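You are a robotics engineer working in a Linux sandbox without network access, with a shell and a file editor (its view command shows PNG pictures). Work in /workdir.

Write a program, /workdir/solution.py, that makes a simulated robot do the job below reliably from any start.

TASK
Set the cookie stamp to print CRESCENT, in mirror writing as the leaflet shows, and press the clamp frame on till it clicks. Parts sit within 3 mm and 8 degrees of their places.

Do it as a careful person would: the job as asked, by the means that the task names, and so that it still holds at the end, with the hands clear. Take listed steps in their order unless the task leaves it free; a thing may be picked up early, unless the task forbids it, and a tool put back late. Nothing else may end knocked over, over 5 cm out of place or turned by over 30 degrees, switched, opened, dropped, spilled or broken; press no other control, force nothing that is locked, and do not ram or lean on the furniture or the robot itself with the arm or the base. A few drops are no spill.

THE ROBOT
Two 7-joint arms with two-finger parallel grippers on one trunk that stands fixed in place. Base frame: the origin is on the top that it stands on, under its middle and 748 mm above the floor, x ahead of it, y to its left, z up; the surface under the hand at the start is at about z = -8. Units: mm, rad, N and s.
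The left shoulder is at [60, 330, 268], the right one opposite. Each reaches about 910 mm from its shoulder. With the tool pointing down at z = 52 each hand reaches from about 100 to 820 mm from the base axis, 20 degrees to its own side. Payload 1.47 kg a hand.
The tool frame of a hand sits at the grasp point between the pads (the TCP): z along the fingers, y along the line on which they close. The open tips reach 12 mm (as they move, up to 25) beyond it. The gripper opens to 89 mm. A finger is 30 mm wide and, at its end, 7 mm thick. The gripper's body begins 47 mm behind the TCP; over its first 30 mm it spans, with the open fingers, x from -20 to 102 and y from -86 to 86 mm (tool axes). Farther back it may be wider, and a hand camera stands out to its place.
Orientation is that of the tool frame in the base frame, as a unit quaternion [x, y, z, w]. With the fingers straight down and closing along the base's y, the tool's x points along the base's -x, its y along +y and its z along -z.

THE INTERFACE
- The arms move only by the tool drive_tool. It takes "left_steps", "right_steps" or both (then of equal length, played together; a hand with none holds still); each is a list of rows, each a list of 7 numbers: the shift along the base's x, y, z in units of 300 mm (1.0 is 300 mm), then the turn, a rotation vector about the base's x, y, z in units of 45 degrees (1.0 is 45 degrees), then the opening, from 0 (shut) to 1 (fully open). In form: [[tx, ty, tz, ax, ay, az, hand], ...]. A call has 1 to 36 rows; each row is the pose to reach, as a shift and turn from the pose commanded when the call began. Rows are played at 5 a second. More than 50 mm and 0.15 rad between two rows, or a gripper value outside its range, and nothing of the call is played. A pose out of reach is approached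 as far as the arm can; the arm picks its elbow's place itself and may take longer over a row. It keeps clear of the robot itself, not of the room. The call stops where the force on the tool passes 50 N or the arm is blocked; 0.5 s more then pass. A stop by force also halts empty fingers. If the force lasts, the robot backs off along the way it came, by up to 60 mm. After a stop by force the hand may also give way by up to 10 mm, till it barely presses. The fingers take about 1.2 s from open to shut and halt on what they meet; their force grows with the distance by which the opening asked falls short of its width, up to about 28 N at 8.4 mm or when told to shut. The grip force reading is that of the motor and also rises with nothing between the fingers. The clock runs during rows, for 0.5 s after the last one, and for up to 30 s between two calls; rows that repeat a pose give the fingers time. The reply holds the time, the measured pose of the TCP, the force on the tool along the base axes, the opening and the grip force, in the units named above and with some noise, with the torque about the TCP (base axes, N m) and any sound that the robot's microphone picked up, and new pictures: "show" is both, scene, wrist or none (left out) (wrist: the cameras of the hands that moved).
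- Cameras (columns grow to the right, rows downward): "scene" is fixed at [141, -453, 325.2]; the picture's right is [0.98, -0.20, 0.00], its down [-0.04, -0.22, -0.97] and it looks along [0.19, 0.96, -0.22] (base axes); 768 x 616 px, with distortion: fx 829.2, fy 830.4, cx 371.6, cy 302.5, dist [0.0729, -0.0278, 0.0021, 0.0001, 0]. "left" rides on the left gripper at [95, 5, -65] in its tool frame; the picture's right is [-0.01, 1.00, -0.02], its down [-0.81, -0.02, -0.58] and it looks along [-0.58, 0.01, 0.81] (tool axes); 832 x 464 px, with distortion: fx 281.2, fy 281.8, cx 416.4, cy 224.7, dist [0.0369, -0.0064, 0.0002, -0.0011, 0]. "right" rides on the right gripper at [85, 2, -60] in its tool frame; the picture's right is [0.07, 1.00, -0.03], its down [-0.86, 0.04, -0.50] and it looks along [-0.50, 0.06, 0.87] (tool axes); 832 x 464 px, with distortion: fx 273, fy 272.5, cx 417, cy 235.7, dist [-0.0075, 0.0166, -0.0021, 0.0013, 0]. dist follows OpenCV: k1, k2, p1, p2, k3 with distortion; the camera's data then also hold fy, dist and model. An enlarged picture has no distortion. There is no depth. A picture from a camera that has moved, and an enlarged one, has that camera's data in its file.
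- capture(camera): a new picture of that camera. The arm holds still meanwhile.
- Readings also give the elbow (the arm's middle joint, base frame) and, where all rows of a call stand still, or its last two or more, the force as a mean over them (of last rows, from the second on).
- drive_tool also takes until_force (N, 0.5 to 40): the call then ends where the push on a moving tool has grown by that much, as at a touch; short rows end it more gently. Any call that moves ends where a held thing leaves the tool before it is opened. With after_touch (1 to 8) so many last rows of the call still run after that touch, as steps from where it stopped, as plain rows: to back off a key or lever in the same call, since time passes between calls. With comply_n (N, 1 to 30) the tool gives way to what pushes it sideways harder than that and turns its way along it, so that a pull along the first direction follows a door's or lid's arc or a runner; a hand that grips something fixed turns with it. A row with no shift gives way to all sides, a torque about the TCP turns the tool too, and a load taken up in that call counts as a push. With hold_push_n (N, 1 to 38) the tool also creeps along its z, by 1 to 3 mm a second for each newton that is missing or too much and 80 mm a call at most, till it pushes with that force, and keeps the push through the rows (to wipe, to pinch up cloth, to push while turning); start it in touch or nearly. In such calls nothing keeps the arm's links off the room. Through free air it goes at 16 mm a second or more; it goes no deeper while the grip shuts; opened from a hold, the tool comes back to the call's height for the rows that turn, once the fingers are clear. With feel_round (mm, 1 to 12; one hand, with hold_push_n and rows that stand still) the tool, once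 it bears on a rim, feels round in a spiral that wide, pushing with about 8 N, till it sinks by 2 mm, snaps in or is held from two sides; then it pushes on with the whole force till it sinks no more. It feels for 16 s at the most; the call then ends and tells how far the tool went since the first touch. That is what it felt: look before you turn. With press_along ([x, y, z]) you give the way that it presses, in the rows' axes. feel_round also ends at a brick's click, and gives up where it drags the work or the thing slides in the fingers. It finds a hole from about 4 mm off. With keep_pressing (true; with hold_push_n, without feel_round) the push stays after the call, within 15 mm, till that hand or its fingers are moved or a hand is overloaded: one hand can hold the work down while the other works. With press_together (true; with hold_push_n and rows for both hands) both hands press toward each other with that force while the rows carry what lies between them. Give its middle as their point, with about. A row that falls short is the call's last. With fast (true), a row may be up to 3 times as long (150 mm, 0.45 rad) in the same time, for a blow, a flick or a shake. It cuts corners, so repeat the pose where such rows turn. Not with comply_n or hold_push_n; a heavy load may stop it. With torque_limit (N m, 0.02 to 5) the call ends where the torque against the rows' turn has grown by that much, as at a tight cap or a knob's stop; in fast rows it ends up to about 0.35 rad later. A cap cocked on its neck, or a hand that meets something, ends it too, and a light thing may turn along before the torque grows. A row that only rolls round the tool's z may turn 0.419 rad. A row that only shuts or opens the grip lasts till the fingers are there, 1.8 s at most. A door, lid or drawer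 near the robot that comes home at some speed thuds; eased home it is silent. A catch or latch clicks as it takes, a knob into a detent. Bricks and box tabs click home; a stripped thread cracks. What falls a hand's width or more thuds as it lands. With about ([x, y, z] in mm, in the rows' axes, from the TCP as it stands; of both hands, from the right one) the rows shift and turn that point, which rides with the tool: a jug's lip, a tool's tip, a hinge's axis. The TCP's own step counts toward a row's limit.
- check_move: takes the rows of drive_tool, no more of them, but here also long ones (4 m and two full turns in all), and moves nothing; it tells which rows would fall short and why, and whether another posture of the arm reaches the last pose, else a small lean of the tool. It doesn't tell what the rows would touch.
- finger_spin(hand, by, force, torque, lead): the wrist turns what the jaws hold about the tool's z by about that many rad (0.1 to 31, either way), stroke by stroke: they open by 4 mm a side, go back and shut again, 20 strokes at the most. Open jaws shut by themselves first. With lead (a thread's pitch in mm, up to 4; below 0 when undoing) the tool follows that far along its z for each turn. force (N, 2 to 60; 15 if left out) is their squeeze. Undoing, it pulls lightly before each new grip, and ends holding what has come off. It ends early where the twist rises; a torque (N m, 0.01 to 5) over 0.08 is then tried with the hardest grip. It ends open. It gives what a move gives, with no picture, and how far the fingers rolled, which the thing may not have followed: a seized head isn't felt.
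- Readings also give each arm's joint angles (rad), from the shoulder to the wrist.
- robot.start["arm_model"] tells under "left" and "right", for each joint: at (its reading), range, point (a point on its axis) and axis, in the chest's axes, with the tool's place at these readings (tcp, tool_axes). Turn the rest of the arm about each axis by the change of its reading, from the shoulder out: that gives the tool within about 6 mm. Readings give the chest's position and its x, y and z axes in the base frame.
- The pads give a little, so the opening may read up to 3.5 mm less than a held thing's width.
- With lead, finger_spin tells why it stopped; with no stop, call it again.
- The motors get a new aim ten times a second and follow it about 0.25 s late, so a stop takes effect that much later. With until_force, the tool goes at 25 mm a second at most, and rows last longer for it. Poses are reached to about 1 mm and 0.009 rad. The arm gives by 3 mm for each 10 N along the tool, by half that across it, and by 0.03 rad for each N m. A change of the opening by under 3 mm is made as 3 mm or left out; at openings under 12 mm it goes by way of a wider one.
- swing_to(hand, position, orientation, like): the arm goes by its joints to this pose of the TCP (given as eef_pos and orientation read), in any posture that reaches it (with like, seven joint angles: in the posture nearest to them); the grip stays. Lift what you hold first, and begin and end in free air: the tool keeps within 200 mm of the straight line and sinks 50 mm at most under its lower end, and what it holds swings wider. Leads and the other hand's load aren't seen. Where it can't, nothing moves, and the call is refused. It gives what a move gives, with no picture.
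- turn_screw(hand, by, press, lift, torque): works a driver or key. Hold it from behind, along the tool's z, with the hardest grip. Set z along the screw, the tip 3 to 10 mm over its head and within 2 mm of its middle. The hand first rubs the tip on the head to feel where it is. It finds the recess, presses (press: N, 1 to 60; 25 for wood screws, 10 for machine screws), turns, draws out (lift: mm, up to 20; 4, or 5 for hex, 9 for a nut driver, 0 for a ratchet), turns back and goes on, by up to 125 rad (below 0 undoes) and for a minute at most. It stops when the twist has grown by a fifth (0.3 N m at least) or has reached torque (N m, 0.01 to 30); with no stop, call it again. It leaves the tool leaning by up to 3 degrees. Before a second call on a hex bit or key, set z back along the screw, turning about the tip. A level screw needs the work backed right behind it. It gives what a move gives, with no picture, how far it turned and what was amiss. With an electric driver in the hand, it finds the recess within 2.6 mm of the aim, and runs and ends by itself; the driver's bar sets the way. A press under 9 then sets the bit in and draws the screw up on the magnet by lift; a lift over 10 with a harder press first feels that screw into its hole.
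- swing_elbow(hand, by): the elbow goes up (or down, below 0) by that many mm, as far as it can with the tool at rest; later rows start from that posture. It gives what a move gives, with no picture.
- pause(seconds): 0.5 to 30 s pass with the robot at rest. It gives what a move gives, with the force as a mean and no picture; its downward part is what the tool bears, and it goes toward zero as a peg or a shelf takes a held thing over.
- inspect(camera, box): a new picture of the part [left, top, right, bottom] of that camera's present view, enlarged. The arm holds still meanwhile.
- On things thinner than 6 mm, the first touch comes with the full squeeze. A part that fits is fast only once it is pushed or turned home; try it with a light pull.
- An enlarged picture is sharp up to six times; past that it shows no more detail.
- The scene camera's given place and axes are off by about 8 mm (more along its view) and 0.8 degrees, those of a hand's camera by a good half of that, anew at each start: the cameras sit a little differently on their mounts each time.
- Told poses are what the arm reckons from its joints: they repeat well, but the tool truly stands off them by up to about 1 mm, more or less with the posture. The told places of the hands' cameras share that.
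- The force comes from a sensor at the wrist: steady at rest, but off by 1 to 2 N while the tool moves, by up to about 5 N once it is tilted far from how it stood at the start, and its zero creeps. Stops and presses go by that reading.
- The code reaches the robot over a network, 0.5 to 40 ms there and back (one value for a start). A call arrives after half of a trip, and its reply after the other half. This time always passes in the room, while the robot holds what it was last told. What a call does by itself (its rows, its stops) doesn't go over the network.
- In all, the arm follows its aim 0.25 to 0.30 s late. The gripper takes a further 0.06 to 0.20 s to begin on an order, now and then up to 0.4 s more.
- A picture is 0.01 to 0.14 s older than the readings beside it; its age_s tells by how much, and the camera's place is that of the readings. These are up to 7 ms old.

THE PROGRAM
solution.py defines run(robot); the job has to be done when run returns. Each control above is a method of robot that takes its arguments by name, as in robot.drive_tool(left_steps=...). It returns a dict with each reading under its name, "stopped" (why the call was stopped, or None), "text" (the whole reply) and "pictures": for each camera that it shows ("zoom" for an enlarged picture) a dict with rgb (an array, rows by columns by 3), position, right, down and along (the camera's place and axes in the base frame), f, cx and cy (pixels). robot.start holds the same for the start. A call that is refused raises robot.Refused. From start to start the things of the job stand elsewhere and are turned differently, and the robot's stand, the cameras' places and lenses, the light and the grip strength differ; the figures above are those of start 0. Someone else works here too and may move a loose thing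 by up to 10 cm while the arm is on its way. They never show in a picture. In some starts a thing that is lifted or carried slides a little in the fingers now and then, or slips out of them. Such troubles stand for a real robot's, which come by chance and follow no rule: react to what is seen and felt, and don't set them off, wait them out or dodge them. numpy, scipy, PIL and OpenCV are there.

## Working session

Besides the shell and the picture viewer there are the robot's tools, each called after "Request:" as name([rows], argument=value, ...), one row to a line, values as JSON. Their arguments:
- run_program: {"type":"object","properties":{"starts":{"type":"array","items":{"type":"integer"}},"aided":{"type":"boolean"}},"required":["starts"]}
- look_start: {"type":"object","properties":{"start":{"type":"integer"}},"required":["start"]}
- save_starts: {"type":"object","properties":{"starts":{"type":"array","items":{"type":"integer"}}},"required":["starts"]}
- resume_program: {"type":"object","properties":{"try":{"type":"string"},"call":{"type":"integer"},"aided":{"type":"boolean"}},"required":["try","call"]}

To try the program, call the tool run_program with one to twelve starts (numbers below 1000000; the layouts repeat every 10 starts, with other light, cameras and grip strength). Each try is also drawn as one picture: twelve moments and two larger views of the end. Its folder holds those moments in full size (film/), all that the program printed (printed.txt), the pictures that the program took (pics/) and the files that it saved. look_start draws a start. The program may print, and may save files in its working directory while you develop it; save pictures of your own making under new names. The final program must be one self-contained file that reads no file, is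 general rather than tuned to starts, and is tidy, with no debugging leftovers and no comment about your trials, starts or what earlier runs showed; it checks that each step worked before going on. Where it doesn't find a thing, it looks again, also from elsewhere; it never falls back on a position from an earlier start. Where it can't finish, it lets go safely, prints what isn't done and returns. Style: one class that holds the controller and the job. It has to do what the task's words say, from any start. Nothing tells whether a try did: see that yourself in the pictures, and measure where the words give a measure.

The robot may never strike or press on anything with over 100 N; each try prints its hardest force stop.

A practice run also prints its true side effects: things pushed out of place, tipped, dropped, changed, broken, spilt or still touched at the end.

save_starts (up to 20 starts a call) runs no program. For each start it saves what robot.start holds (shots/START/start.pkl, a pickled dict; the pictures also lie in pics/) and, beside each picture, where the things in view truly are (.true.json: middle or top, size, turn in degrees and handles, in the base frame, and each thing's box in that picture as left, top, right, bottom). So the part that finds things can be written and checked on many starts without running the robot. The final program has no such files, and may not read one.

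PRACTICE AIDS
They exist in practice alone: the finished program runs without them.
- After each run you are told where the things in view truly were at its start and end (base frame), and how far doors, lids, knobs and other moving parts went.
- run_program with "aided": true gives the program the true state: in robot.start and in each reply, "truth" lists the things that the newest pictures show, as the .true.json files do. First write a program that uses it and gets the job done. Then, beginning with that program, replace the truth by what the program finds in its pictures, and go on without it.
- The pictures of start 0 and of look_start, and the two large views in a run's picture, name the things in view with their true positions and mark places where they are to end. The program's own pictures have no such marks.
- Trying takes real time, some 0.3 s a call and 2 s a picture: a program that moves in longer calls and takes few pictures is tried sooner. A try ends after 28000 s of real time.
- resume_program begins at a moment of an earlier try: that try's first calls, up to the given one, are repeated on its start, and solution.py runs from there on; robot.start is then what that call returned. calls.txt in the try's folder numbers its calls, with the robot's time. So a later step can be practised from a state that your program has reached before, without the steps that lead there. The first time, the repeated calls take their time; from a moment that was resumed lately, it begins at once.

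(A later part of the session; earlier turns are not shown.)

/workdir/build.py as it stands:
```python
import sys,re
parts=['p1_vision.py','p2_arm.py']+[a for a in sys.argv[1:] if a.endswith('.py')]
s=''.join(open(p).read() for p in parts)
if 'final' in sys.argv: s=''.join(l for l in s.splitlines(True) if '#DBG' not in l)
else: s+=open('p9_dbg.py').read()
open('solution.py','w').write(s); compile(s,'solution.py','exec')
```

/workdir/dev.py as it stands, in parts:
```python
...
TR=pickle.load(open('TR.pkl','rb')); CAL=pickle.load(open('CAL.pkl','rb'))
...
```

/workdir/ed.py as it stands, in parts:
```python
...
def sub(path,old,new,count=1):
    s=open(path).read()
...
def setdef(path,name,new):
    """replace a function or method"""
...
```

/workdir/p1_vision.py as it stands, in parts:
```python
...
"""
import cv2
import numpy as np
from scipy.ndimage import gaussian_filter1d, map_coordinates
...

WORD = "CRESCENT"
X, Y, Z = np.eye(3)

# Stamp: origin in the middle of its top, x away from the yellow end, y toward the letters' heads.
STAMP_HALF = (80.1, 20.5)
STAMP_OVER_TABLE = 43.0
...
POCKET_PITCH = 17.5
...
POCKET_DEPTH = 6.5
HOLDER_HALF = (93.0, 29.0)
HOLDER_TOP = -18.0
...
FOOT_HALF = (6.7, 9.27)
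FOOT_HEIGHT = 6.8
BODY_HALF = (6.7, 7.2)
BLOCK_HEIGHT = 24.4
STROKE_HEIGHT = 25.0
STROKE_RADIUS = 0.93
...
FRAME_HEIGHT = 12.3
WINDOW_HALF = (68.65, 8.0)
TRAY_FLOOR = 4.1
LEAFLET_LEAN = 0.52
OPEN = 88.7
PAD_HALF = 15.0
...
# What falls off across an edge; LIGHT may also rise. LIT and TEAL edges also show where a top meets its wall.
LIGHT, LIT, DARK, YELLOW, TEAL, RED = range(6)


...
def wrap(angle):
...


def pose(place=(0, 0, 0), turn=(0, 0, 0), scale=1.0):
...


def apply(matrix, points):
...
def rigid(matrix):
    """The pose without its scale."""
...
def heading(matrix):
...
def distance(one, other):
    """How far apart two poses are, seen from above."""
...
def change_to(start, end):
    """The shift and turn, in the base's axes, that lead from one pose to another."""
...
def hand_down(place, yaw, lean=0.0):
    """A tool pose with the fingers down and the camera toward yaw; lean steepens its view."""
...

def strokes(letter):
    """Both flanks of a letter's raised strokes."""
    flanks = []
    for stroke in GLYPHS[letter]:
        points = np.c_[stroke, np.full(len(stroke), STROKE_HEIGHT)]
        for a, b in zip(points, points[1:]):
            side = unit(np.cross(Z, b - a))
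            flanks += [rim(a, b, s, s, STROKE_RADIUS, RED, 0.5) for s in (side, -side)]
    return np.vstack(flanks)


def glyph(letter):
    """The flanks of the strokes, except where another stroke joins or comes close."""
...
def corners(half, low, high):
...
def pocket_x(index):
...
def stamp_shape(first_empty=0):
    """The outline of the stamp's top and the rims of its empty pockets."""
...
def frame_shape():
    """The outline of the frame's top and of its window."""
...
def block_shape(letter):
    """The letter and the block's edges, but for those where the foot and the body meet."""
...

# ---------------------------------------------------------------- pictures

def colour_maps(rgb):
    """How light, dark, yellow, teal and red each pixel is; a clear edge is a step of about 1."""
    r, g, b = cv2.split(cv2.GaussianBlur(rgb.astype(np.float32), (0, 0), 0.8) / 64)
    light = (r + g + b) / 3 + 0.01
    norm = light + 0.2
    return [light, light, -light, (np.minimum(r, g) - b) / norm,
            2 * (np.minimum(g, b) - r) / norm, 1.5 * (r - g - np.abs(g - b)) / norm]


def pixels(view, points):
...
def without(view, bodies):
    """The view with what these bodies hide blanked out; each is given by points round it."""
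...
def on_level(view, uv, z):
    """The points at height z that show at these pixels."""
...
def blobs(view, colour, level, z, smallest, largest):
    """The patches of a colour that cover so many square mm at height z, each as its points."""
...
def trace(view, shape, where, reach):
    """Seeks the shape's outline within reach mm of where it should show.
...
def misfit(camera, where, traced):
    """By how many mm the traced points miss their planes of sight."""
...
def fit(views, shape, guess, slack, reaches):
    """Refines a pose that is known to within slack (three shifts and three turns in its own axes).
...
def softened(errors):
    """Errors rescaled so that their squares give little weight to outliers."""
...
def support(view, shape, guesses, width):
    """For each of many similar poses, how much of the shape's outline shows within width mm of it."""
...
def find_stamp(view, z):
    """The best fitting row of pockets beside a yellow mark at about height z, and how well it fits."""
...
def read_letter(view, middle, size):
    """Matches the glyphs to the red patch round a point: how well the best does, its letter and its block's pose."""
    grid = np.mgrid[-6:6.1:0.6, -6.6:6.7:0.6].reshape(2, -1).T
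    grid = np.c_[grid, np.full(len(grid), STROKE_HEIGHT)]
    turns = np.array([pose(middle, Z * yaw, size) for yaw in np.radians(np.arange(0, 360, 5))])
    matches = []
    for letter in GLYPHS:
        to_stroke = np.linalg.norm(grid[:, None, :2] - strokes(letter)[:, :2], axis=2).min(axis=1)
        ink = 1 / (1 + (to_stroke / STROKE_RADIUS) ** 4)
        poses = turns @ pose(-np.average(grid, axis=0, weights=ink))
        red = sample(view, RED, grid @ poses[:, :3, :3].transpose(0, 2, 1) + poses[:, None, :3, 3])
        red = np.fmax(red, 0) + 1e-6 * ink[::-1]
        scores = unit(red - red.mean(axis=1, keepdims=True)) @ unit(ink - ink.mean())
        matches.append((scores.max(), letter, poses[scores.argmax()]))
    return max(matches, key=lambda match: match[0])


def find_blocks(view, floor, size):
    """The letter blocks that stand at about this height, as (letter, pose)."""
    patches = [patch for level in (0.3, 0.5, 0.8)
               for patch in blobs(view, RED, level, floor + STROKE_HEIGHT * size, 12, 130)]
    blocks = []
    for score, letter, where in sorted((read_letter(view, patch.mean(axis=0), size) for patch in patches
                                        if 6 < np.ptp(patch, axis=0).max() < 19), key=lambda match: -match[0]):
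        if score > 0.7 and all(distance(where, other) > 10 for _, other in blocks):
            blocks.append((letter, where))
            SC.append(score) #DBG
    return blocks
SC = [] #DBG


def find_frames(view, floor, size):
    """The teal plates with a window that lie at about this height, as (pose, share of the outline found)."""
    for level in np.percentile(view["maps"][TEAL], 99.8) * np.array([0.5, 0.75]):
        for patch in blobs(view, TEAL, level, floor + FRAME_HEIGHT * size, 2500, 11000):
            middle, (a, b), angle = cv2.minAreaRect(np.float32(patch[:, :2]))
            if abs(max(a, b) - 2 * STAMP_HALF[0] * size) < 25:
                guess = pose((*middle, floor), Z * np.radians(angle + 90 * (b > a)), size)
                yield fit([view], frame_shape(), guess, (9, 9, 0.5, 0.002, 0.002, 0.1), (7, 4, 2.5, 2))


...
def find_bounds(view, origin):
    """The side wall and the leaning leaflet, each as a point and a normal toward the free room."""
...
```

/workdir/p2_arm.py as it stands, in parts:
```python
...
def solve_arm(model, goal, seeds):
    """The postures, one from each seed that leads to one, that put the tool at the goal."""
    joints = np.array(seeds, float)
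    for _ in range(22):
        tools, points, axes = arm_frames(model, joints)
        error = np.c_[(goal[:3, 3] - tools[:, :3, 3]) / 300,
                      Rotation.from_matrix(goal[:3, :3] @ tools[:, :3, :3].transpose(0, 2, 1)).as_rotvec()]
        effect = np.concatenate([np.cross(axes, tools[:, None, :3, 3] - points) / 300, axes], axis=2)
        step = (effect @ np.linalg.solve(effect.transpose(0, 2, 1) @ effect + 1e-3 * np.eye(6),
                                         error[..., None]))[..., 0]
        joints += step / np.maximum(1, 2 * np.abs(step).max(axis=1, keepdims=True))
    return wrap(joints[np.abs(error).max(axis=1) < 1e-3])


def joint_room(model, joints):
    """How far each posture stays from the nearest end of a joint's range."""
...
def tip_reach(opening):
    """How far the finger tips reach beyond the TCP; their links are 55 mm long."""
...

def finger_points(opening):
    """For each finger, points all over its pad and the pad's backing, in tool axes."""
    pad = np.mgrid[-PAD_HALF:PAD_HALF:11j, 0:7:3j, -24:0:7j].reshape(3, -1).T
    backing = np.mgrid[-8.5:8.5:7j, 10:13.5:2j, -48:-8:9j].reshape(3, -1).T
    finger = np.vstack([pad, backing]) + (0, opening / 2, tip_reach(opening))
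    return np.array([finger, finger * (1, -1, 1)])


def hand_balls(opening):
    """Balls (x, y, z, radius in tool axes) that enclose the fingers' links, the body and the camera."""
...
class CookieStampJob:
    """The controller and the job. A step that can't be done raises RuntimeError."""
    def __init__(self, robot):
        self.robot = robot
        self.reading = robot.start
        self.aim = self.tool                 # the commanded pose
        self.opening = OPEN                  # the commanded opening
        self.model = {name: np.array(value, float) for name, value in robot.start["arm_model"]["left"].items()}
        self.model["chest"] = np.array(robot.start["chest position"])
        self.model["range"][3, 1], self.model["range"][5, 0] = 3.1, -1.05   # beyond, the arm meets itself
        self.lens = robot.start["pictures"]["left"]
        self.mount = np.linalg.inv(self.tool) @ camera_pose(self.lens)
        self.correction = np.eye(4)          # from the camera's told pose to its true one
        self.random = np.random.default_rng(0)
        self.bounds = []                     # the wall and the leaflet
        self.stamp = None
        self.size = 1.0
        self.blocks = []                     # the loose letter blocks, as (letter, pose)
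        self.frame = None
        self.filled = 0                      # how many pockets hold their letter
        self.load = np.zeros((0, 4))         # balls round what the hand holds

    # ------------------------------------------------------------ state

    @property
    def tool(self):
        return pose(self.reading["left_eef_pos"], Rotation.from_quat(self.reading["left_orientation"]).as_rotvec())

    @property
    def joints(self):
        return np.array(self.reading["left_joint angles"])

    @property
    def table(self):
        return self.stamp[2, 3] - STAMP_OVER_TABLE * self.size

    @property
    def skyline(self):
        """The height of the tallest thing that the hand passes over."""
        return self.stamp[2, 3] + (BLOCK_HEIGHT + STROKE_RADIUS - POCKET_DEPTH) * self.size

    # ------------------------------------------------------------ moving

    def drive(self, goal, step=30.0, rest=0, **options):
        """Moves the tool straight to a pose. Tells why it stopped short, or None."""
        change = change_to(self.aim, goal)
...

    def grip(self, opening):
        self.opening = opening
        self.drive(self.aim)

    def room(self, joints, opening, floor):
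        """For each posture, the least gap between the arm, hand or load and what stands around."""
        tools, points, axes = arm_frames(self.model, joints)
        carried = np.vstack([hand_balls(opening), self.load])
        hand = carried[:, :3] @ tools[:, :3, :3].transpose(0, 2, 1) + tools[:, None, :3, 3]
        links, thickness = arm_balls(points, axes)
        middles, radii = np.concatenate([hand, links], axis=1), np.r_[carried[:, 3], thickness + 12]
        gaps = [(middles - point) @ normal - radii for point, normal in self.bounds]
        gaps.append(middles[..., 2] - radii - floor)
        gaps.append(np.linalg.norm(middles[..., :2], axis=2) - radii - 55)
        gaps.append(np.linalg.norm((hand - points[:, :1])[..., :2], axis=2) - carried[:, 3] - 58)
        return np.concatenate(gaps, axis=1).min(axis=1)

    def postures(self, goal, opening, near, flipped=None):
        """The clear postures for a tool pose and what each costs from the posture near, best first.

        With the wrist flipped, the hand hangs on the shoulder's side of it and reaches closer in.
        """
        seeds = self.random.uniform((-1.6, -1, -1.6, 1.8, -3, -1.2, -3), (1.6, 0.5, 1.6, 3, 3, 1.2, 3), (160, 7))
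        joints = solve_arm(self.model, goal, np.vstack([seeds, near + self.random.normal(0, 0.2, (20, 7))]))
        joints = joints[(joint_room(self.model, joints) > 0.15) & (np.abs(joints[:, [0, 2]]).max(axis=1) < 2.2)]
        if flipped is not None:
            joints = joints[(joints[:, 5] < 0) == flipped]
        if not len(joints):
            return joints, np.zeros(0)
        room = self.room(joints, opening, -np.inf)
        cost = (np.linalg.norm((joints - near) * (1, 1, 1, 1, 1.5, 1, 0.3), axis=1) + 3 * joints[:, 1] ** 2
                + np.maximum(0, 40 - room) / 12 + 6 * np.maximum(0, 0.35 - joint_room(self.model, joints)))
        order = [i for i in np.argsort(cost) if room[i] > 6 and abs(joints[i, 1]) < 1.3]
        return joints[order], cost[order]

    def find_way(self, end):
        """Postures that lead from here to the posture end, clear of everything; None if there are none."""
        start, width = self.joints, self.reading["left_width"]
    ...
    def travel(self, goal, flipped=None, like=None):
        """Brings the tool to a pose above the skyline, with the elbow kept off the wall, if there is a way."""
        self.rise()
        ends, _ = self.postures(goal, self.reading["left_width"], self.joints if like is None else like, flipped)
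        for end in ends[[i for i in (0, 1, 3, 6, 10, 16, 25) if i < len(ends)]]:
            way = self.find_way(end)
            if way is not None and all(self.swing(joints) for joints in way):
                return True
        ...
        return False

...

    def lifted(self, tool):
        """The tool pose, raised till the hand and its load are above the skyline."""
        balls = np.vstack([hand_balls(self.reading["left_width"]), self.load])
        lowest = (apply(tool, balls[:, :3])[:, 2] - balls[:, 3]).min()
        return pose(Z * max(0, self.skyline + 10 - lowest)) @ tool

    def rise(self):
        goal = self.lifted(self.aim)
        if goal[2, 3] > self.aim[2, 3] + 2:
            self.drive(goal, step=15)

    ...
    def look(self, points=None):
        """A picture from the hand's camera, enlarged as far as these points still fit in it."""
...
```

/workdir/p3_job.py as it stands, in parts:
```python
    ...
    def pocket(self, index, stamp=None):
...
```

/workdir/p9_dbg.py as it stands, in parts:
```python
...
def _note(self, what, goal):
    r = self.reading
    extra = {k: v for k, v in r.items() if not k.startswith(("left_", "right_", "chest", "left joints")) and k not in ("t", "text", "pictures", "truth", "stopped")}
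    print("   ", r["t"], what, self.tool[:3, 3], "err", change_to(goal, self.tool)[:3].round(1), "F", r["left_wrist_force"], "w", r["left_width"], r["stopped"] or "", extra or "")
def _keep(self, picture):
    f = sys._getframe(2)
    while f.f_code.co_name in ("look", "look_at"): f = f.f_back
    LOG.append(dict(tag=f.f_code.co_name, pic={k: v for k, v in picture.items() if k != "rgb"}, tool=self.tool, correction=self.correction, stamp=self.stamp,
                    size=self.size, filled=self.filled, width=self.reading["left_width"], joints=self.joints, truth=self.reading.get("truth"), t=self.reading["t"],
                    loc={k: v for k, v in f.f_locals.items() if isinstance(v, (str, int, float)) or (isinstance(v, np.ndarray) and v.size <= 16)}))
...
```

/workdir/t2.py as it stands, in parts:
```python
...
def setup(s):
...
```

View /workdir/v/m.png

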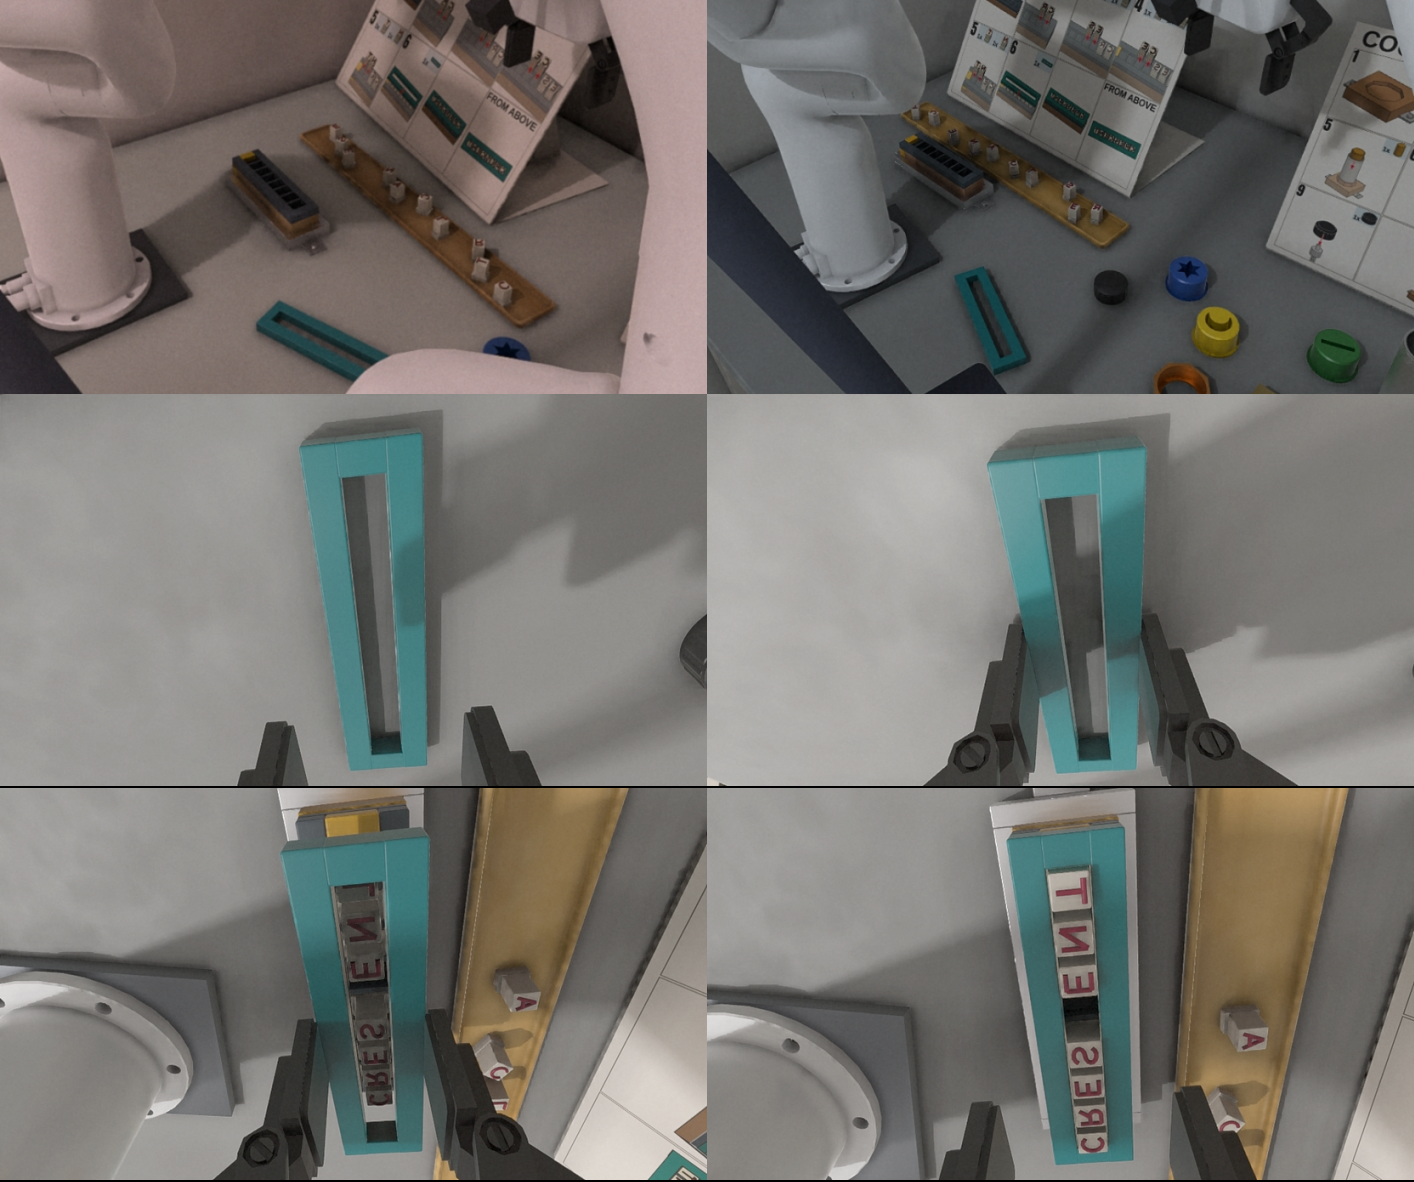

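```bash
cd /workdir && python3 - <<'E'
from ed import *
P='p1_vision.py'
sub(P,'import cv2\n','from collections import namedtuple\nfrom functools import lru_cache\nfrom itertools import product\n\nimport cv2\n')
sub(P,'WORD = "CRESCENT"\n','WORD = "CRESCENT"\nFRAME = "frame"\nSTEPS = (*WORD, FRAME)\nSYMMETRIC = ("N", "S", FRAME)\n')
sub(P,'TRAY_FLOOR = 4.1\n','TRAY_FLOOR = 4.1\nTRAY_HEIGHT = 9.0\n')
sub(P,'LIGHT, LIT, DARK, YELLOW, TEAL, RED = range(6)\n','''LIGHT, LIT, DARK, YELLOW, TEAL, RED, WARM = range(7)

# A way to move a part: the grasp is the tool's pose in the part's axes, the posture that of the arm over it.
Carry = namedtuple("Carry", "cost start end grasp width opening posture", defaults=[None] * 6)
''')
sub(P,'1.5 * (r - g - np.abs(g - b)) / norm]','1.5 * (r - g - np.abs(g - b)) / norm, (r - b) / norm]')
sub(P,'yellow, teal and red each','yellow, teal, red and warm each')
sub(P,'def strokes(letter):','@lru_cache(maxsize=None)\ndef strokes(letter):')
sub(P,'''

# ---------------------------------------------------------------- pictures
''','''

def part_shape(name):
    return frame_shape() if name == FRAME else block_shape(name)


def part_boxes(name):
    """The boxes that make a part up, as (half size, low, high)."""
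    if name == FRAME:
        return [(STAMP_HALF, 0, FRAME_HEIGHT)]
    return [(FOOT_HALF, 0, FOOT_HEIGHT), (BODY_HALF, 0, STROKE_HEIGHT + STROKE_RADIUS)]


def part_corners(name, where, margin=0.0):
    """The corners of each of a part's boxes, widened by a margin."""
    return [apply(where, corners(np.add(half, margin), low, high)) for half, low, high in part_boxes(name)]


def matches(name, where, place, reach, angle):
    """Whether a part's pose is within reach mm and this angle of a place, or looks the same as one that is."""
    fold = 2 if name in SYMMETRIC else 1
    return distance(where, place) < reach and abs(wrap(fold * (heading(where) - heading(place)))) < fold * angle


# ---------------------------------------------------------------- pictures
''')
sub(P,'''    matches = []
''','''    readings = []
''')
sub(P,'matches.append((scores','readings.append((scores')
sub(P,'return max(matches, key=lambda match: match[0])','return max(readings, key=lambda reading: reading[0])')
sub(P,'            SC.append(score) #DBG\n','')
sub(P,'SC = [] #DBG\n','')
setdef(P,'find_frames','''
def rectangle(patch, z):
    """The pose, at height z, and the half size of the rectangle round a patch."""
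    middle, (a, b), angle = cv2.minAreaRect(np.float32(patch[:, :2]))
    return pose((*middle, z), Z * np.radians(angle + 90 * (b > a))), np.array([max(a, b), min(a, b)]) / 2


def find_frames(view, floor, size):
    """The teal plates with a window that lie at about this height, as (pose, share of the outline found)."""
    for level in np.percentile(view["maps"][TEAL], 99.8) * np.array([0.5, 0.75]):
        for patch in blobs(view, TEAL, level, floor + FRAME_HEIGHT * size, 2500, 11000):
            guess, half = rectangle(patch, floor)
            if abs(half[0] - STAMP_HALF[0] * size) < 12:
                yield fit([view], frame_shape(), guess @ pose(scale=size), (9, 9, 0.5, 0.002, 0.002, 0.1), (7, 4, 2.5, 2))


def find_tray(view, table):
    """The pose and half size of the long tray, or None."""
    for rise in (0.25, 0.15):
        for patch in blobs(view, WARM, np.median(view["maps"][WARM]) + rise, table + TRAY_HEIGHT, 12000, 45000):
            where, half = rectangle(patch, table)
            if half[0] > 5 * half[1]:
                return where, half
    return None
''')
P='p2_arm.py'
sub(P,'''"""The postures, one from each seed that leads to one, that put the tool at the goal."""''','''"""From each seed, a posture that puts the tool at the goal, and whether one was found."""''')
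sub(P,'return wrap(joints[np.abs(error).max(axis=1) < 1e-3])','return wrap(joints), np.abs(error).max(axis=1) < 1e-3')
sub(P,'def finger_points(opening):','@lru_cache(maxsize=None)\ndef finger_points(opening):')
sub(P,'3.1, -1.05   #','3.1, -1.2   #')
sub(P,'''        self.blocks = []                     # the loose letter blocks, as (letter, pose)
        self.frame = None
        self.filled = 0                      # how many pockets hold their letter
        self.load = np.zeros((0, 4))         # balls round what the hand holds
''','''        self.tray = None                     # its pose and half size
        self.parts = []                      # the loose parts, as (name, pose)
        self.done = 0                        # how many parts are in their places
        self.held = None                     # the pose, in tool axes, of the part in the fingers
        self.carry = None                    # the plan by which it was picked up
''')
sub(P,'''    @property
    def table(self):''','''    @property
    def name(self):
        """The part that is due."""
        return STEPS[self.done]

    @property
    def load(self):
        """The corners of the part in the fingers, as balls in tool axes."""
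        if self.held is None:
            return np.zeros((0, 4))
        return np.pad(np.vstack(part_corners(self.name, self.held)), ((0, 0), (0, 1)))

    @property
    def table(self):''')
sub(P,'''    def grip(self, opening):''','''    def move(self, goal, **options):
        """Drives through what should be free air."""
        if self.drive(goal, **options):
            raise RuntimeError(self.reading["stopped"])

    def grip(self, opening):''')
sub(P,'carried[:, 3] - 58)','carried[:, 3] - 66)')
setdef(P,'postures','''
    def postures(self, goal, opening, near, flipped=None):
        """The clear postures from which the tool can come down to a pose, and their costs from near, best first.

        With the wrist flipped, the hand hangs on the shoulder's side of it and reaches closer in.
        """
        seeds = self.random.uniform((-1.6, -1, -1.6, 1.8, -3, -1.2, -3), (1.6, 0.5, 1.6, 3, 3, 1.2, 3), (160, 7))
        high, found = solve_arm(self.model, self.lifted(goal), np.vstack([seeds, near + self.random.normal(0, 0.2, (20, 7))]))
        found &= (joint_room(self.model, high) > 0.15) & (np.abs(high[:, :3]) < (2.2, 1.3, 2.2)).all(axis=1)
        high = high[found if flipped is None else found & ((high[:, 5] < 0) == flipped)]
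        if not len(high):
            return high, np.zeros(0)
        low, found = solve_arm(self.model, goal, high)
        room = np.minimum(self.room(high, opening, -np.inf), self.room(low, opening, -np.inf))
        slack = np.minimum(joint_room(self.model, high), joint_room(self.model, low))
        cost = (np.linalg.norm((high - near) * (1, 1, 1, 1, 1.5, 1, 0.3), axis=1) + 3 * high[:, 1] ** 2
                + np.maximum(0, 40 - room) / 12 + 6 * np.maximum(0, 0.35 - slack))
        order = [i for i in np.argsort(cost) if found[i] and room[i] > 6 and slack[i] > 0.1]
        return high[order], cost[order]
''')
sub(P,'"""Brings the tool to a pose above the skyline, with the elbow kept off the wall, if there is a way."""','"""Brings the tool over a pose, above the skyline and with the elbow off the wall, if there is a way."""')
setdef(P,'lifted','''
    def lifted(self, tool):
        """The tool pose, raised till the hand and what it may hold are above the skyline."""
        balls = hand_balls(2 * BODY_HALF[1])
        lows = np.r_[apply(tool, balls[:, :3])[:, 2] - balls[:, 3] - 14, apply(tool, self.load[:, :3])[:, 2]]
        return pose(Z * max(0, self.skyline + 10 - lows.min())) @ tool
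''')
sub(P,'self.drive(goal, step=15)','self.move(goal, step=15)')
setdef(P,'look_at','''
    def look_at(self, where, half):
        """A picture of a rectangle round a pose."""
        return self.look(apply(where, corners(half, 0, 0)))

    def look_at_part(self, where, margin):
        """A picture of the part that is due, at this pose."""
        return self.look(np.vstack(part_corners(self.name, where, margin)))
''')
open('p3_job.py','w').write('''
    # ------------------------------------------------------------ finding things

    def survey(self):
        """Parks the right hand, then finds the stamp and the room's bounds."""
        self.robot.drive_tool(right_steps=[[0, -k / 8, k / 80, 0, 0, 0, 1] for k in range(1, 9)])
        lookout = hand_down((380, min(330, self.tool[1, 3] - 30), 300), np.pi - 0.1, 0.52)
        level = STAMP_OVER_TABLE - 9
        for shift in ((0, 0, 0), (-30, -70, -30), (20, -140, 10), (-20, 50, 20)):
            self.move(pose(shift) @ lookout)
            view = self.look_at(pose(np.add(shift, (250, 330, 30))), (130, 230))
            stamp, share = find_stamp(view, level)
            if share > 0.6:
                break
        else:
            raise RuntimeError("the stamp wasn't found")
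        self.stamp = pose(on_level(view, pixels(view, stamp[:3, 3]), level), Z * heading(stamp))
        wide = self.look()
        self.bounds = find_bounds(wide, np.r_[self.stamp[:2, 3], self.table])
        self.calibrate(view, stamp)
        wide["camera"] = wide["told"] @ self.correction
        self.bounds = find_bounds(wide, np.r_[self.stamp[:2, 3], self.table])
        self.tray = find_tray(wide, self.table)
        print("tray", self.tray and (self.tray[0][:3, 3], self.tray[1])) #DBG

    def calibrate(self, first_view, first_fit):
        """Views the stamp from several sides to find its pose and size and how the camera truly sits."""
        self.grip(50)
        shape = stamp_shape()
        views, fits = [first_view], [first_fit]
        for x, z, yaw, lean in ((-15, 95, 2, 0), (-40, 70, 2, 0), (-25, 95, 0, 0), (-20, 70, 0, 0), (0, 120, 1, 0.3)):
            if self.travel(rigid(self.stamp) @ hand_down((x, 0, z), yaw * np.pi / 2, lean), flipped=True):
                view = self.look_at(self.stamp, (100, 35))
                stamp, share = find_stamp(view, self.stamp[2, 3])
                print("  stamp view", round(share, 2)) #DBG
                if share > 0.6:
                    views.append(view)
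                    fits.append(stamp)
        if len(views) < 4:
            raise RuntimeError("the stamp wasn't seen from enough sides")
        traces = [trace(view, shape, stamp, 1.0) for view, stamp in zip(views, fits)]

        def unpack(values):
            return pose(values[:3], values[3:6]), pose(values[6:9], Z * values[9], values[10])

        def errors(values):
            correction, stamp = unpack(values)
            misses = np.concatenate([misfit(v["told"] @ correction, stamp, t) for v, t in zip(views, traces)])
            return np.r_[softened(misses / 0.3), values[:3] / 3, values[3:6] / 0.007]

        values = least_squares(errors, np.r_[np.zeros(6), self.stamp[:3, 3], heading(self.stamp), 1], x_scale="jac").x
        self.correction, self.stamp = unpack(values)
        self.size = values[10]
        print("cal", values[:3], values[3:6] * 1000, "stamp", values[6:9], np.degrees(values[9]).round(1), self.size.round(3), np.median(np.abs(errors(values))).round(2)) #DBG

    def in_room(self, where):
        """Whether something seen at this pose is a real thing, not a picture on the leaflet."""
        return all((where[:3, 3] - point) @ normal > 0 for point, normal in self.bounds)

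    def floor_at(self, where):
        """The height of the tray's floor or of the table, whichever is under a pose."""
        inside = self.tray is None or (np.abs(apply(np.linalg.inv(self.tray[0]), where[:3, 3])[:2]) < self.tray[1]).all()
        return self.table + inside * TRAY_FLOOR * self.size

    def note_parts(self, view):
        """Updates the list of loose parts from a picture."""
        frames = sorted(find_frames(view, self.table, self.size), key=lambda frame: -frame[1])
        found = [(FRAME, where) for where, share in frames if share > 0.6 and self.in_room(where)][:1]
        for letter, where in find_blocks(view, self.table + TRAY_FLOOR * self.size, self.size):
            top = apply(where, Z * STROKE_HEIGHT)
            x, y, _ = apply(np.linalg.inv(self.stamp), on_level(view, pixels(view, top), self.skyline))
            if self.in_room(where) and not (abs(y) < 10 and pocket_x(self.done - 0.5) < x < STAMP_HALF[0]):
                true_top = on_level(view, pixels(view, top), self.floor_at(where) + STROKE_HEIGHT * self.size)
                found.append((letter, pose(true_top - top) @ where))
        self.parts = found + [old for old in self.parts if all(distance(old[1], new[1]) > 11 and not old[0] == new[0] == FRAME for new in found)]
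        print("    sees", [(l, *w[:2, 3].round().tolist()) for l, w in found], [round(float(s), 2) for _, s in frames]) #DBG

    def candidates(self):
        """The poses of the loose parts of the kind that is due."""
        return [where for name, where in self.parts if name == self.name]

    def seek(self):
        """Looks over the table, from one place after another, till the part that is due has been seen."""
        for x, y in STATIONS:
            if not self.candidates() and self.travel(rigid(self.stamp) @ hand_down((x, y, 120), np.pi / 2, 0.3)):
                self.note_parts(self.look())
                for along in (-170, 170, 0):
                    self.note_parts(self.look_at(rigid(self.stamp) @ pose((x + along, y + 80, -12)), (110, 75)))
        if not self.candidates():
            raise RuntimeError("it wasn't found")

    # ------------------------------------------------------------ planning

    def seat(self, index, stamp=None):
        """The pose that the part of this step has to end in."""
        place = np.zeros(3) if STEPS[index] == FRAME else (pocket_x(index), 0, -POCKET_DEPTH)
        return (self.stamp if stamp is None else stamp) @ pose(place)

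    def seated(self):
        return [(name, self.seat(index)) for index, name in enumerate(STEPS[:self.done])]

    def gap(self, tool, opening, moved):
        """The least gap between the hand and the things round it, but for the part at the pose moved."""
        balls = np.vstack([hand_balls(opening), np.pad(np.vstack(finger_points(opening)), ((0, 0), (0, 1)))])
        middles = apply(tool, balls[:, :3])
        boxes = [(where, *extent) for name, where in self.parts + self.seated() for extent in part_boxes(name)
                 if distance(where, moved) > 6 and distance(where, tool) < 150]
        boxes += [(self.stamp, STAMP_HALF, -STAMP_OVER_TABLE, 0), (self.stamp, HOLDER_HALF, -STAMP_OVER_TABLE, HOLDER_TOP)]
        gaps = [middles[:, 2] - self.table] + [(middles - point) @ normal - 5 for point, normal in self.bounds]
        for where, half, low, high in boxes:
            local = apply(np.linalg.inv(where), middles) - Z * (low + high) / 2
            gaps.append(np.linalg.norm(np.maximum(np.abs(local) - (*half, (high - low) / 2), 0), axis=1) * self.size)
        return (np.array(gaps) - balls[:, 3]).min()

    def grasps(self):
        """Ways to hold the part that is due, as (cost, tool pose in the part's axes, width).

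        The pads are wider than a block, so they are shifted off the letter that was set before.
        """
        if self.name == FRAME:
            width = 2 * STAMP_HALF[1] * self.size
            for quarter, shift in product((2, 0), (0, 15, -15, 30, -30)):
                yield abs(shift) / 10, hand_down((shift, 0, 2.5 + tip_reach(width)), quarter * np.pi / 2), width
            return
        aside = PAD_HALF + 2.4 - (POCKET_PITCH - BODY_HALF[0]) * self.size
        for quarter, depth, lean, shift in product(range(4), (13.5, 10.5, 8), (0, 0.2, -0.2, 0.4, -0.4), (0, aside, -aside)):
            width = 2 * BODY_HALF[1 - quarter % 2] * self.size
            tips = hand_down(Z * (BLOCK_HEIGHT - depth) * self.size, quarter * np.pi / 2, lean)
            cost = (0.5, 1, 0, 1)[quarter] + 0.07 * (13.5 - depth) ** 2 + 6 * abs(lean)
            yield cost, tips @ pose((shift, 0, -tip_reach(width))), width

    def route(self, start, end, moved):
        """The best way to carry the part that is due from one pose to another; it now stands at moved."""
        best, limit = Carry(np.inf), np.inf
        for cost, grasp, width in sorted(self.grasps(), key=lambda grasp: grasp[0]):
            if cost > limit:
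                break
            pick, place = rigid(start) @ grasp, rigid(end) @ grasp
            if any(self.gap(tool, width + play, moved) < 1.5 for tool in (place, pick) for play in (4, 0)):
                continue
            opening = next(width + play for play in (9, 6, 4) if self.gap(pick, width + play, moved) >= 1.5 + (play > 4))
            picks, pick_costs = self.postures(pick, opening, self.joints)
            _, families = np.unique(np.round(picks[:, 4] / 2), return_index=True)
            for posture, pick_cost in zip(picks[families], pick_costs[families]):
                for place_cost in self.postures(place, opening, posture)[1][:1]:
                    total = cost + 0.2 * pick_cost + 0.6 * place_cost
                    if total < best.cost:
                        best, limit = Carry(total, start, end, grasp, width, opening, posture), total - 1.5
        return best

    def free_spots(self, moved):
        """Poses along the tray's middle where a block may be stood, the roomiest first."""
        if self.tray is None or self.name == FRAME:
            return []
        others = [where for _, where in self.parts if distance(where, moved) > 6]
        places = [apply(self.tray[0], (x, 0, TRAY_FLOOR * self.size)) for x in np.linspace(-0.85, 0.85, 25) * self.tray[1][0]]
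        spots = [pose(place, Z * heading(self.stamp), self.size) for place in places]
        rooms = [min([50] + [distance(spot, other) for other in others]) for spot in spots]
        order = np.argsort([0.05 * distance(spot, moved) + 0.1 * distance(spot, self.seat(0)) - room for spot, room in zip(spots, rooms)])
        return [spots[i] @ pose(turn=Z * turn) for i in order[:4] if rooms[i] > 26 for turn in (0, np.pi)]

    def plan(self):
        """The next carry of the part that is due: to its seat or, for a better grasp, to a free spot first."""
        seat, starts = self.seat(self.done), self.candidates()
        if self.name in SYMMETRIC:
            starts += [where @ pose(turn=Z * np.pi) for where in starts]
        if self.name == FRAME:
            starts = [where for where in starts if where[:3, 0] @ seat[:3, 0] >= 0]
        best = min((self.route(start, seat, start) for start in starts), key=lambda carry: carry.cost)
        if best.cost > AWKWARD:
            for start in starts:
                for spot in self.free_spots(start):
                    first = self.route(start, spot, start)
                    if first.cost < best.cost - 1 and self.route(spot, seat, start).cost < AWKWARD:
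                        return first
        if best.start is None:
            raise RuntimeError("the hand can't get at it")
        return best

    # ------------------------------------------------------------ handling

    def hover(self, tool, like):
        """Brings the tool over a pose, in a posture near the given one."""
        if not self.travel(tool, like=like):
            raise RuntimeError("the arm found no clear way")

    def forget(self, where):
        self.parts = [part for part in self.parts if distance(part[1], where) > 6]

    def take(self, carry):
        """Picks the part up, after a close look at whether it and its neighbours are still as planned."""
        self.carry, shape = carry, part_shape(self.name)
        self.grip(carry.opening)
        self.hover(rigid(carry.start) @ carry.grasp, carry.posture)
        view = self.look_at_part(carry.start, 35)
        self.forget(carry.start)
        self.note_parts(view)
        seen = [where for where in self.candidates() if matches(self.name, where, carry.start, 6, 0.3)]
        if not seen:
            raise RuntimeError("it is no longer where it was seen")
        guess = seen[0] @ pose(turn=Z * np.pi * (seen[0][:3, 0] @ carry.start[:3, 0] < 0))
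        view = without(view, view["fingers"])
        where, share = fit([view], shape, guess, (3, 3, 0.05, 0.002, 0.002, 0.1), (2, 1, 0.6))
        print("  seen", change_to(carry.start, where), round(share, 2)) #DBG
        goal = rigid(where) @ carry.grasp
        if self.gap(goal, carry.opening, where) < 0.7:
            self.forget(where)
            self.parts.append((self.name, where))
            raise RuntimeError("there is no room for the fingers")
        self.move(pose(Z * 22) @ goal, step=10)
        self.move(goal, step=3, until_force=6)
        close = self.look_at_part(where, 6)
        print("  before", where[:3, 3]) #DBG
        where, share = fit([view, without(close, close["fingers"])], shape, where, (2, 2, 0.3, 0.002, 0.002, 0.05), (1, 0.6, 0.5))
        print("  close ", where[:3, 3], round(share, 2)) #DBG
        self.grip(0)
        self.forget(where)
        if abs(self.reading["left_width"] - carry.width) > 2:
            raise RuntimeError("the fingers didn't get it square")
        self.held = np.linalg.inv(carry.grasp) @ pose(scale=self.size)
        self.held[[0, 2], 3] = (np.linalg.inv(self.tool) @ where)[[0, 2], 3]

    def bring(self, end):
        """Carries the held part over a pose and notes how far it has slid in the fingers."""
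        self.hover(end @ np.linalg.inv(self.held), self.joints)
        where = self.tool @ self.held
        view = self.look_at_part(where, 10)
        if self.reading["left_width"] < self.carry.width - 4:
            raise RuntimeError("it slipped out of the fingers")
        slides = np.arange(-2, 14, 0.2)
        scores = support(view, frame_shape() if self.name == FRAME else glyph(self.name), [pose(-Z * slide) @ where for slide in slides], 0.5)
        slide = slides[scores.argmax()]
        print("  SLIDE" if slide > 1.2 else "  slide", slide.round(1), scores.max().round(2), scores[10].round(2)) #DBG
        if slide > 1.2:
            where = pose(-Z * slide) @ where
        if self.name == FRAME:
            where, share = fit([without(view, view["fingers"])], frame_shape(), where, (2, 1, 3, 0.002, 0.1, 0.02), (2.5, 1.5, 0.8, 0.5))
            print("  in hand", change_to(self.held, np.linalg.inv(self.tool) @ where) * (1, 1, 1, 1e3, 1e3, 1e3), round(share, 2)) #DBG
        self.held = np.linalg.inv(self.tool) @ where

    def lower(self, end, free):
        """Lowers the held part to a pose, feeling its way for the last free mm. Tells how far above it is."""
        goal = end @ np.linalg.inv(self.held)
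        self.move(pose(Z * (self.tool - goal)[2, 3]) @ goal, step=5)
        self.move(pose(Z * free) @ goal, step=4, until_force=8)
        self.drive(pose(-Z * 2.5) @ goal, step=1, until_force=5)
        print("  LOWER", change_to(goal, self.tool) * (1, 1, 1, 1e3, 1e3, 1e3)) #DBG
        return (self.tool @ self.held - end)[2, 3]

    def press(self, force, **options):
        """Pushes down with this force. Tells whether something was heard to snap."""
        self.drive(self.aim, hold_push_n=force, press_along=[0, 0, -1], **options)
        self.aim = self.tool
        return "snap" in str(self.reading.get("heard"))

    def let_go(self):
        """Opens the fingers as far as there is room, and rises."""
        if self.held is not None:
            where = self.tool @ self.held
            self.held = None
            self.grip(self.carry.width + next((play for play in (9, 6) if self.gap(self.tool, self.carry.width + play, where) > 1), 4))
        elif self.opening == 0:
            self.grip(self.carry.opening)
        self.rise()

    def put_down(self, spot):
        self.bring(spot)
        self.lower(spot, 5)
        self.let_go()
        self.parts.append((self.name, spot))

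    # ------------------------------------------------------------ the job

    def set_letter(self):
        """Puts the held block into its pocket."""
        seat = self.seat(self.done)
        self.bring(seat)
        view = self.look_at(seat, (40, 25))
        hidden = [body for name, where in [(self.name, self.tool @ self.held)] + self.seated() for body in part_corners(name, where, 0.7)]
        stamp, share = fit([without(view, [*view["fingers"], *hidden])], stamp_shape(self.done), self.stamp, (1, 1, 0.02, 0.0005, 0.0005, 0.005), (1.5, 0.8, 0.5))
        print("  stamp", change_to(self.stamp, stamp) * (1, 1, 1, 1e3, 1e3, 1e3), round(share, 2)) #DBG
        seat = self.seat(self.done, stamp)
        if self.lower(seat, POCKET_DEPTH + 3) > 0.5:
            self.press(8, rest=3, feel_round=3)
            print("  FEEL", change_to(seat, self.tool @ self.held) * (1, 1, 1, 1e3, 1e3, 1e3)) #DBG
        if (self.tool @ self.held - seat)[2, 3] > 2.5:
            raise RuntimeError("it didn't go into its pocket")
        self.let_go()
        found = find_blocks(self.look_at_part(seat, 15), seat[2, 3], self.size)
        print("  check", [(l, change_to(seat, w)[[0, 1, 5]]) for l, w in found if distance(w, seat) < 8]) #DBG
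        if not any(letter == self.name and matches(letter, where, seat, 3, 0.25) for letter, where in found):
            raise RuntimeError("it doesn't show in its pocket")

    def set_frame(self):
        """Lowers the held frame over the letters and presses it till it clicks."""
        self.bring(self.stamp)
        if self.lower(self.stamp, 23) > 5:
            self.press(8, rest=3, feel_round=3)
            print("  FEEL", change_to(self.stamp, self.tool @ self.held) * (1, 1, 1, 1e3, 1e3, 1e3)) #DBG
        if (self.tool @ self.held - self.stamp)[2, 3] > 5:
            raise RuntimeError("it didn't go over the letters")
        clicked = self.press(38, rest=10)
        print("  PRESS", clicked, change_to(self.stamp, self.tool @ self.held) * (1, 1, 1, 1e3, 1e3, 1e3)) #DBG
        self.let_go()
        self.move(pose(Z * 50) @ self.aim)
        view = self.look_at_part(self.stamp, 10)
        where, share = fit([without(view, view["fingers"])], frame_shape(), self.stamp, (2, 2, 3, 0.01, 0.03, 0.02), (2.5, 1.5, 0.8, 0.5))
        print("  END", clicked, change_to(self.stamp, where) * (1, 1, 1, 1e3, 1e3, 1e3), round(share, 2)) #DBG

    def try_step(self):
        self.seek()
        carry = self.plan()
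        print("PART", self.name, carry.start[:3, 3], "to", carry.end[:3, 3], "cost %.1f" % carry.cost, "grasp", carry.grasp[:3, 3], heading(carry.grasp).round(2), round(carry.opening, 1), carry.posture) #DBG
        self.take(carry)
        if distance(carry.end, self.seat(self.done)) > 1:
            self.put_down(carry.end)
            return
        if self.name == FRAME:
            self.set_frame()
        else:
            self.set_letter()
        self.done += 1

    def free_hand(self):
        """Puts back what the hand still holds, and rises."""
        self.drive(self.aim, rest=2)
        if self.held is not None and self.reading["left_width"] > self.carry.width - 4:
            self.put_down(self.carry.start)
        else:
            self.let_go()

    def work(self):
        self.survey()
        setbacks = 0
        while self.done < len(STEPS) and setbacks < 6:
            try:
                self.try_step()
            except RuntimeError as trouble:
                print("SETBACK", self.name, trouble)
                self.look() #DBG
                setbacks += 1 + 5 * ("found" in str(trouble))
                self.free_hand()
        print("RESULT", self.done, "setbacks", setbacks, "t", self.reading["t"])


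AWKWARD = 4.5
STATIONS = ((50, 20), (190, 20), (-90, 20), (190, -110), (20, -110), (50, 110))


def run(robot):
    CookieStampJob(robot).work()
''')
sub('p9_dbg.py','("look", "look_at")','("look", "look_at", "look_at_part")')
sub('p9_dbg.py','filled=self.filled,','filled=self.done, held=self.held, parts=self.parts, bounds=self.bounds, tray=self.tray,')
sub('p9_dbg.py','"chest", "left joints"))','"chest", "left joints", "stopped"))')
sub('p9_dbg.py','r["stopped"] or ""','(r["stopped"] or "").split("; the commanded")[0]')
E
python3 build.py p3_job.py
cat > t20.py <<'E'
# offline planner test on true and shuffled layouts
from t2 import *
import sys,io,contextlib
def scene(s,seed=None):
    J=setup(s); T=[t for t in TR[s] if t['name']=='letter tray'][0]
    J.tray=(M.pose([*T['centre'][:2],J.table],M.Z*np.radians(T['yaw'])),np.array(T['size'][:2])/2)
    z=J.table+M.TRAY_FLOOR*J.size
    for t in TR[s]:
        if t['name'].startswith('letter') and t['name'].endswith('block'): J.parts.append((t['name'][7].upper(),M.pose([*t['centre'][:2],z],M.Z*np.radians(t['yaw']),J.size)))
        if t['name']=='clamp frame': J.parts.append((M.FRAME,M.pose([*t['centre'][:2],J.table],M.Z*np.radians(t['yaw']),J.size)))
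    if seed is not None:
        r=np.random.default_rng(seed); L=list(r.permutation(list(M.WORD)))
        J.parts=[(n,w) if n in('A','L',M.FRAME) else (str(L.pop()),w@M.pose(turn=M.Z*r.uniform(0,7))) for n,w in J.parts]
    return J
if __name__=='__main__':
  for s in map(int,sys.argv[1:]):
    J=scene(s%10,None if s<10 else s); t0=time.time(); out=[]
    with contextlib.redirect_stdout(io.StringIO()):
      J.travel(M.rigid(J.stamp)@M.hand_down((0,0,120),np.pi/2,.3),True)
      out.append(''.join('FR'[int(q[0,5]>0)] if len(q) else '-' for q in [J.postures(M.rigid(J.stamp)@M.hand_down((x,y,120),np.pi/2,.3),50,J.joints)[0] for x,y in M.STATIONS]))
      J.rise=lambda:None
      n=0
      while J.done<9 and n<16:
        n+=1
        try: c=J.plan()
        except RuntimeError as e: out.append(J.name+':NONE'); J.done+=1; continue
        ok=J.travel(M.rigid(c.start)@c.grasp,like=c.posture); q0=J.joints
        J.forget(c.start); J.held=np.linalg.inv(c.grasp)@M.pose(scale=J.size)
        ok2=J.travel(M.rigid(c.end)@c.grasp,like=J.joints); J.held=None
        re=M.distance(c.end,J.seat(J.done))>1
        out.append('%s%s:%.1f%s%s%s%s'%(J.name[0],'*'*int(re),c.cost,'FR'[int(q0[5]>0)],'~'*int(abs(c.grasp[2,2])<.99),'' if ok and ok2 else 'NOWAY','FLIP' if abs(q0-J.joints)[4]>1.5 else ''))
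        if re: J.parts.append((J.name,c.end))
        else: J.done+=1
    print(s,*out,round(time.time()-t0),'s',flush=True)
E
export OMP_NUM_THREADS=1 OPENBLAS_NUM_THREADS=1; python3 t20.py 0 1 2 3 4 10 11 12 13 14 > /tmp/a & python3 t20.py 5 6 7 8 9 15 16 17 18 19 > /tmp/b; wait; cat /tmp/a /tmp/b
```

```text
0 FRFF-F C:1.6F R:1.2F E:1.8F S:1.1F C:4.1F E*:0.7F E:1.0F N:4.1RFLIP T*:2.8R T:2.6F f:1.7F 11 s
1 FFFF-F C:2.1F R*:3.0F R:1.3F E:2.1F S:2.2F C:2.4F E:2.8F N:1.4F T:2.4F f:1.1F 9 s
2 FFFF-F C:2.3F R:2.3F E:3.8RFLIP S:2.5F C:2.7F E:3.4RFLIP N:2.2F T:2.5F f:2.1F 8 s
3 FFFF-F C:2.0F R*:2.0R R:2.7F E:1.7F S:1.5F C:3.2F E:4.3RFLIP N:1.6F T:2.5F f:1.1F 10 s
4 FFFF-F C:1.6F R*:1.2F R:1.0F E:1.8F S:1.4F C:4.2RFLIP E:2.1F N:1.1F T:4.2FNOWAY f:2.1F 10 s
10 FRFF-F C:1.5F R*:3.2R R:3.3RFLIP E:4.3RFLIP S:1.2F C:2.3F E*:1.5F E:0.8F N:1.6F T:2.9F f:1.3F 13 s
11 FFFF-F C:2.4F R*:1.6R R:2.3F E:2.8F S:3.0F C:3.3FFLIP E:3.3F N:1.7F T:3.1F f:1.6F 8 s
12 FFFF-F C:1.9F R:1.7F E:1.5F S:3.8RFLIP C:2.1F E:1.6F N:1.5F T:4.1RFLIP f:2.7F 6 s
13 FFFF-F C:2.5F R:4.9RFLIP E:1.6F S:3.9RFLIP C:2.7F E:1.6F N:1.3F T:2.9F f:1.1F 14 s
14 FFFF-F C:1.6F R:2.8F E:2.2F S:4.2FNOWAY C:4.1FNOWAY E*:1.2F E:0.7F N:1.2F T:2.2F f:1.8F 10 s
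5 FFFF-F C:1.9F R:2.0F E:1.8F S:1.6F C*:2.2R C:2.3F E:4.1RFLIP N:1.5F T:3.4F f:2.0F 11 s
6 FFFF-F C:1.5F R:1.3F E:1.2F S:3.2F C:1.5F E:4.4RFLIP N:1.2F T*:2.1R T:2.5F f:1.7F 8 s
7 FFF--F C:1.3F R:3.3F E:3.2F S:1.8F C*:3.3R C:2.1F E*:3.1R E:2.2F N*:3.8FNOWAY N:1.1F T*:1.3R T:4.1F f:3.4F 19 s
8 FRFF-F C:1.8F R:3.0F E:2.0F S:4.1RFLIP C*:3.5R~ C:2.3F E:2.0F N:1.6F T:1.8F f:0.9F 9 s
9 FFF--F C:4.1F R:4.2F E:2.8F S:2.2F C:3.3F E:4.5RFLIP N:2.1F T:3.9RFLIP f:3.1F 23 s
15 FFFF-F C:2.0F R:4.4RFLIP E:2.0F S:3.9RFLIP C:1.9F E:2.6F N:1.8F T:2.9F f:1.8F 8 s
16 FFFF-F C:1.4F R:1.6F E:1.2F S:1.6F C*:4.3R C:3.6RFLIP E:3.0F N:4.1RFLIP T:1.9F f:1.2F 14 s
17 FFF--F C:3.3F~ R:2.0F E:1.3F S:1.2F C*:4.0R C:2.1F E:2.9F N*:3.2R N:2.1F T:4.5F f:3.3F 17 s
18 FRFF-F C:1.7F R:1.6F E:1.9F S*:2.8R~ S:3.6RFLIP C*:1.7F C:1.4F E:4.1RFLIP N:1.5F T*:1.2R T:2.8F f:1.0F 9 s
19 FFF--F C:4.1F R:3.3F E:3.2F S:3.1F~ C*:2.7R C:2.6F E:2.5F N:2.1F T:4.3RFLIP f:3.0F 19 s
```

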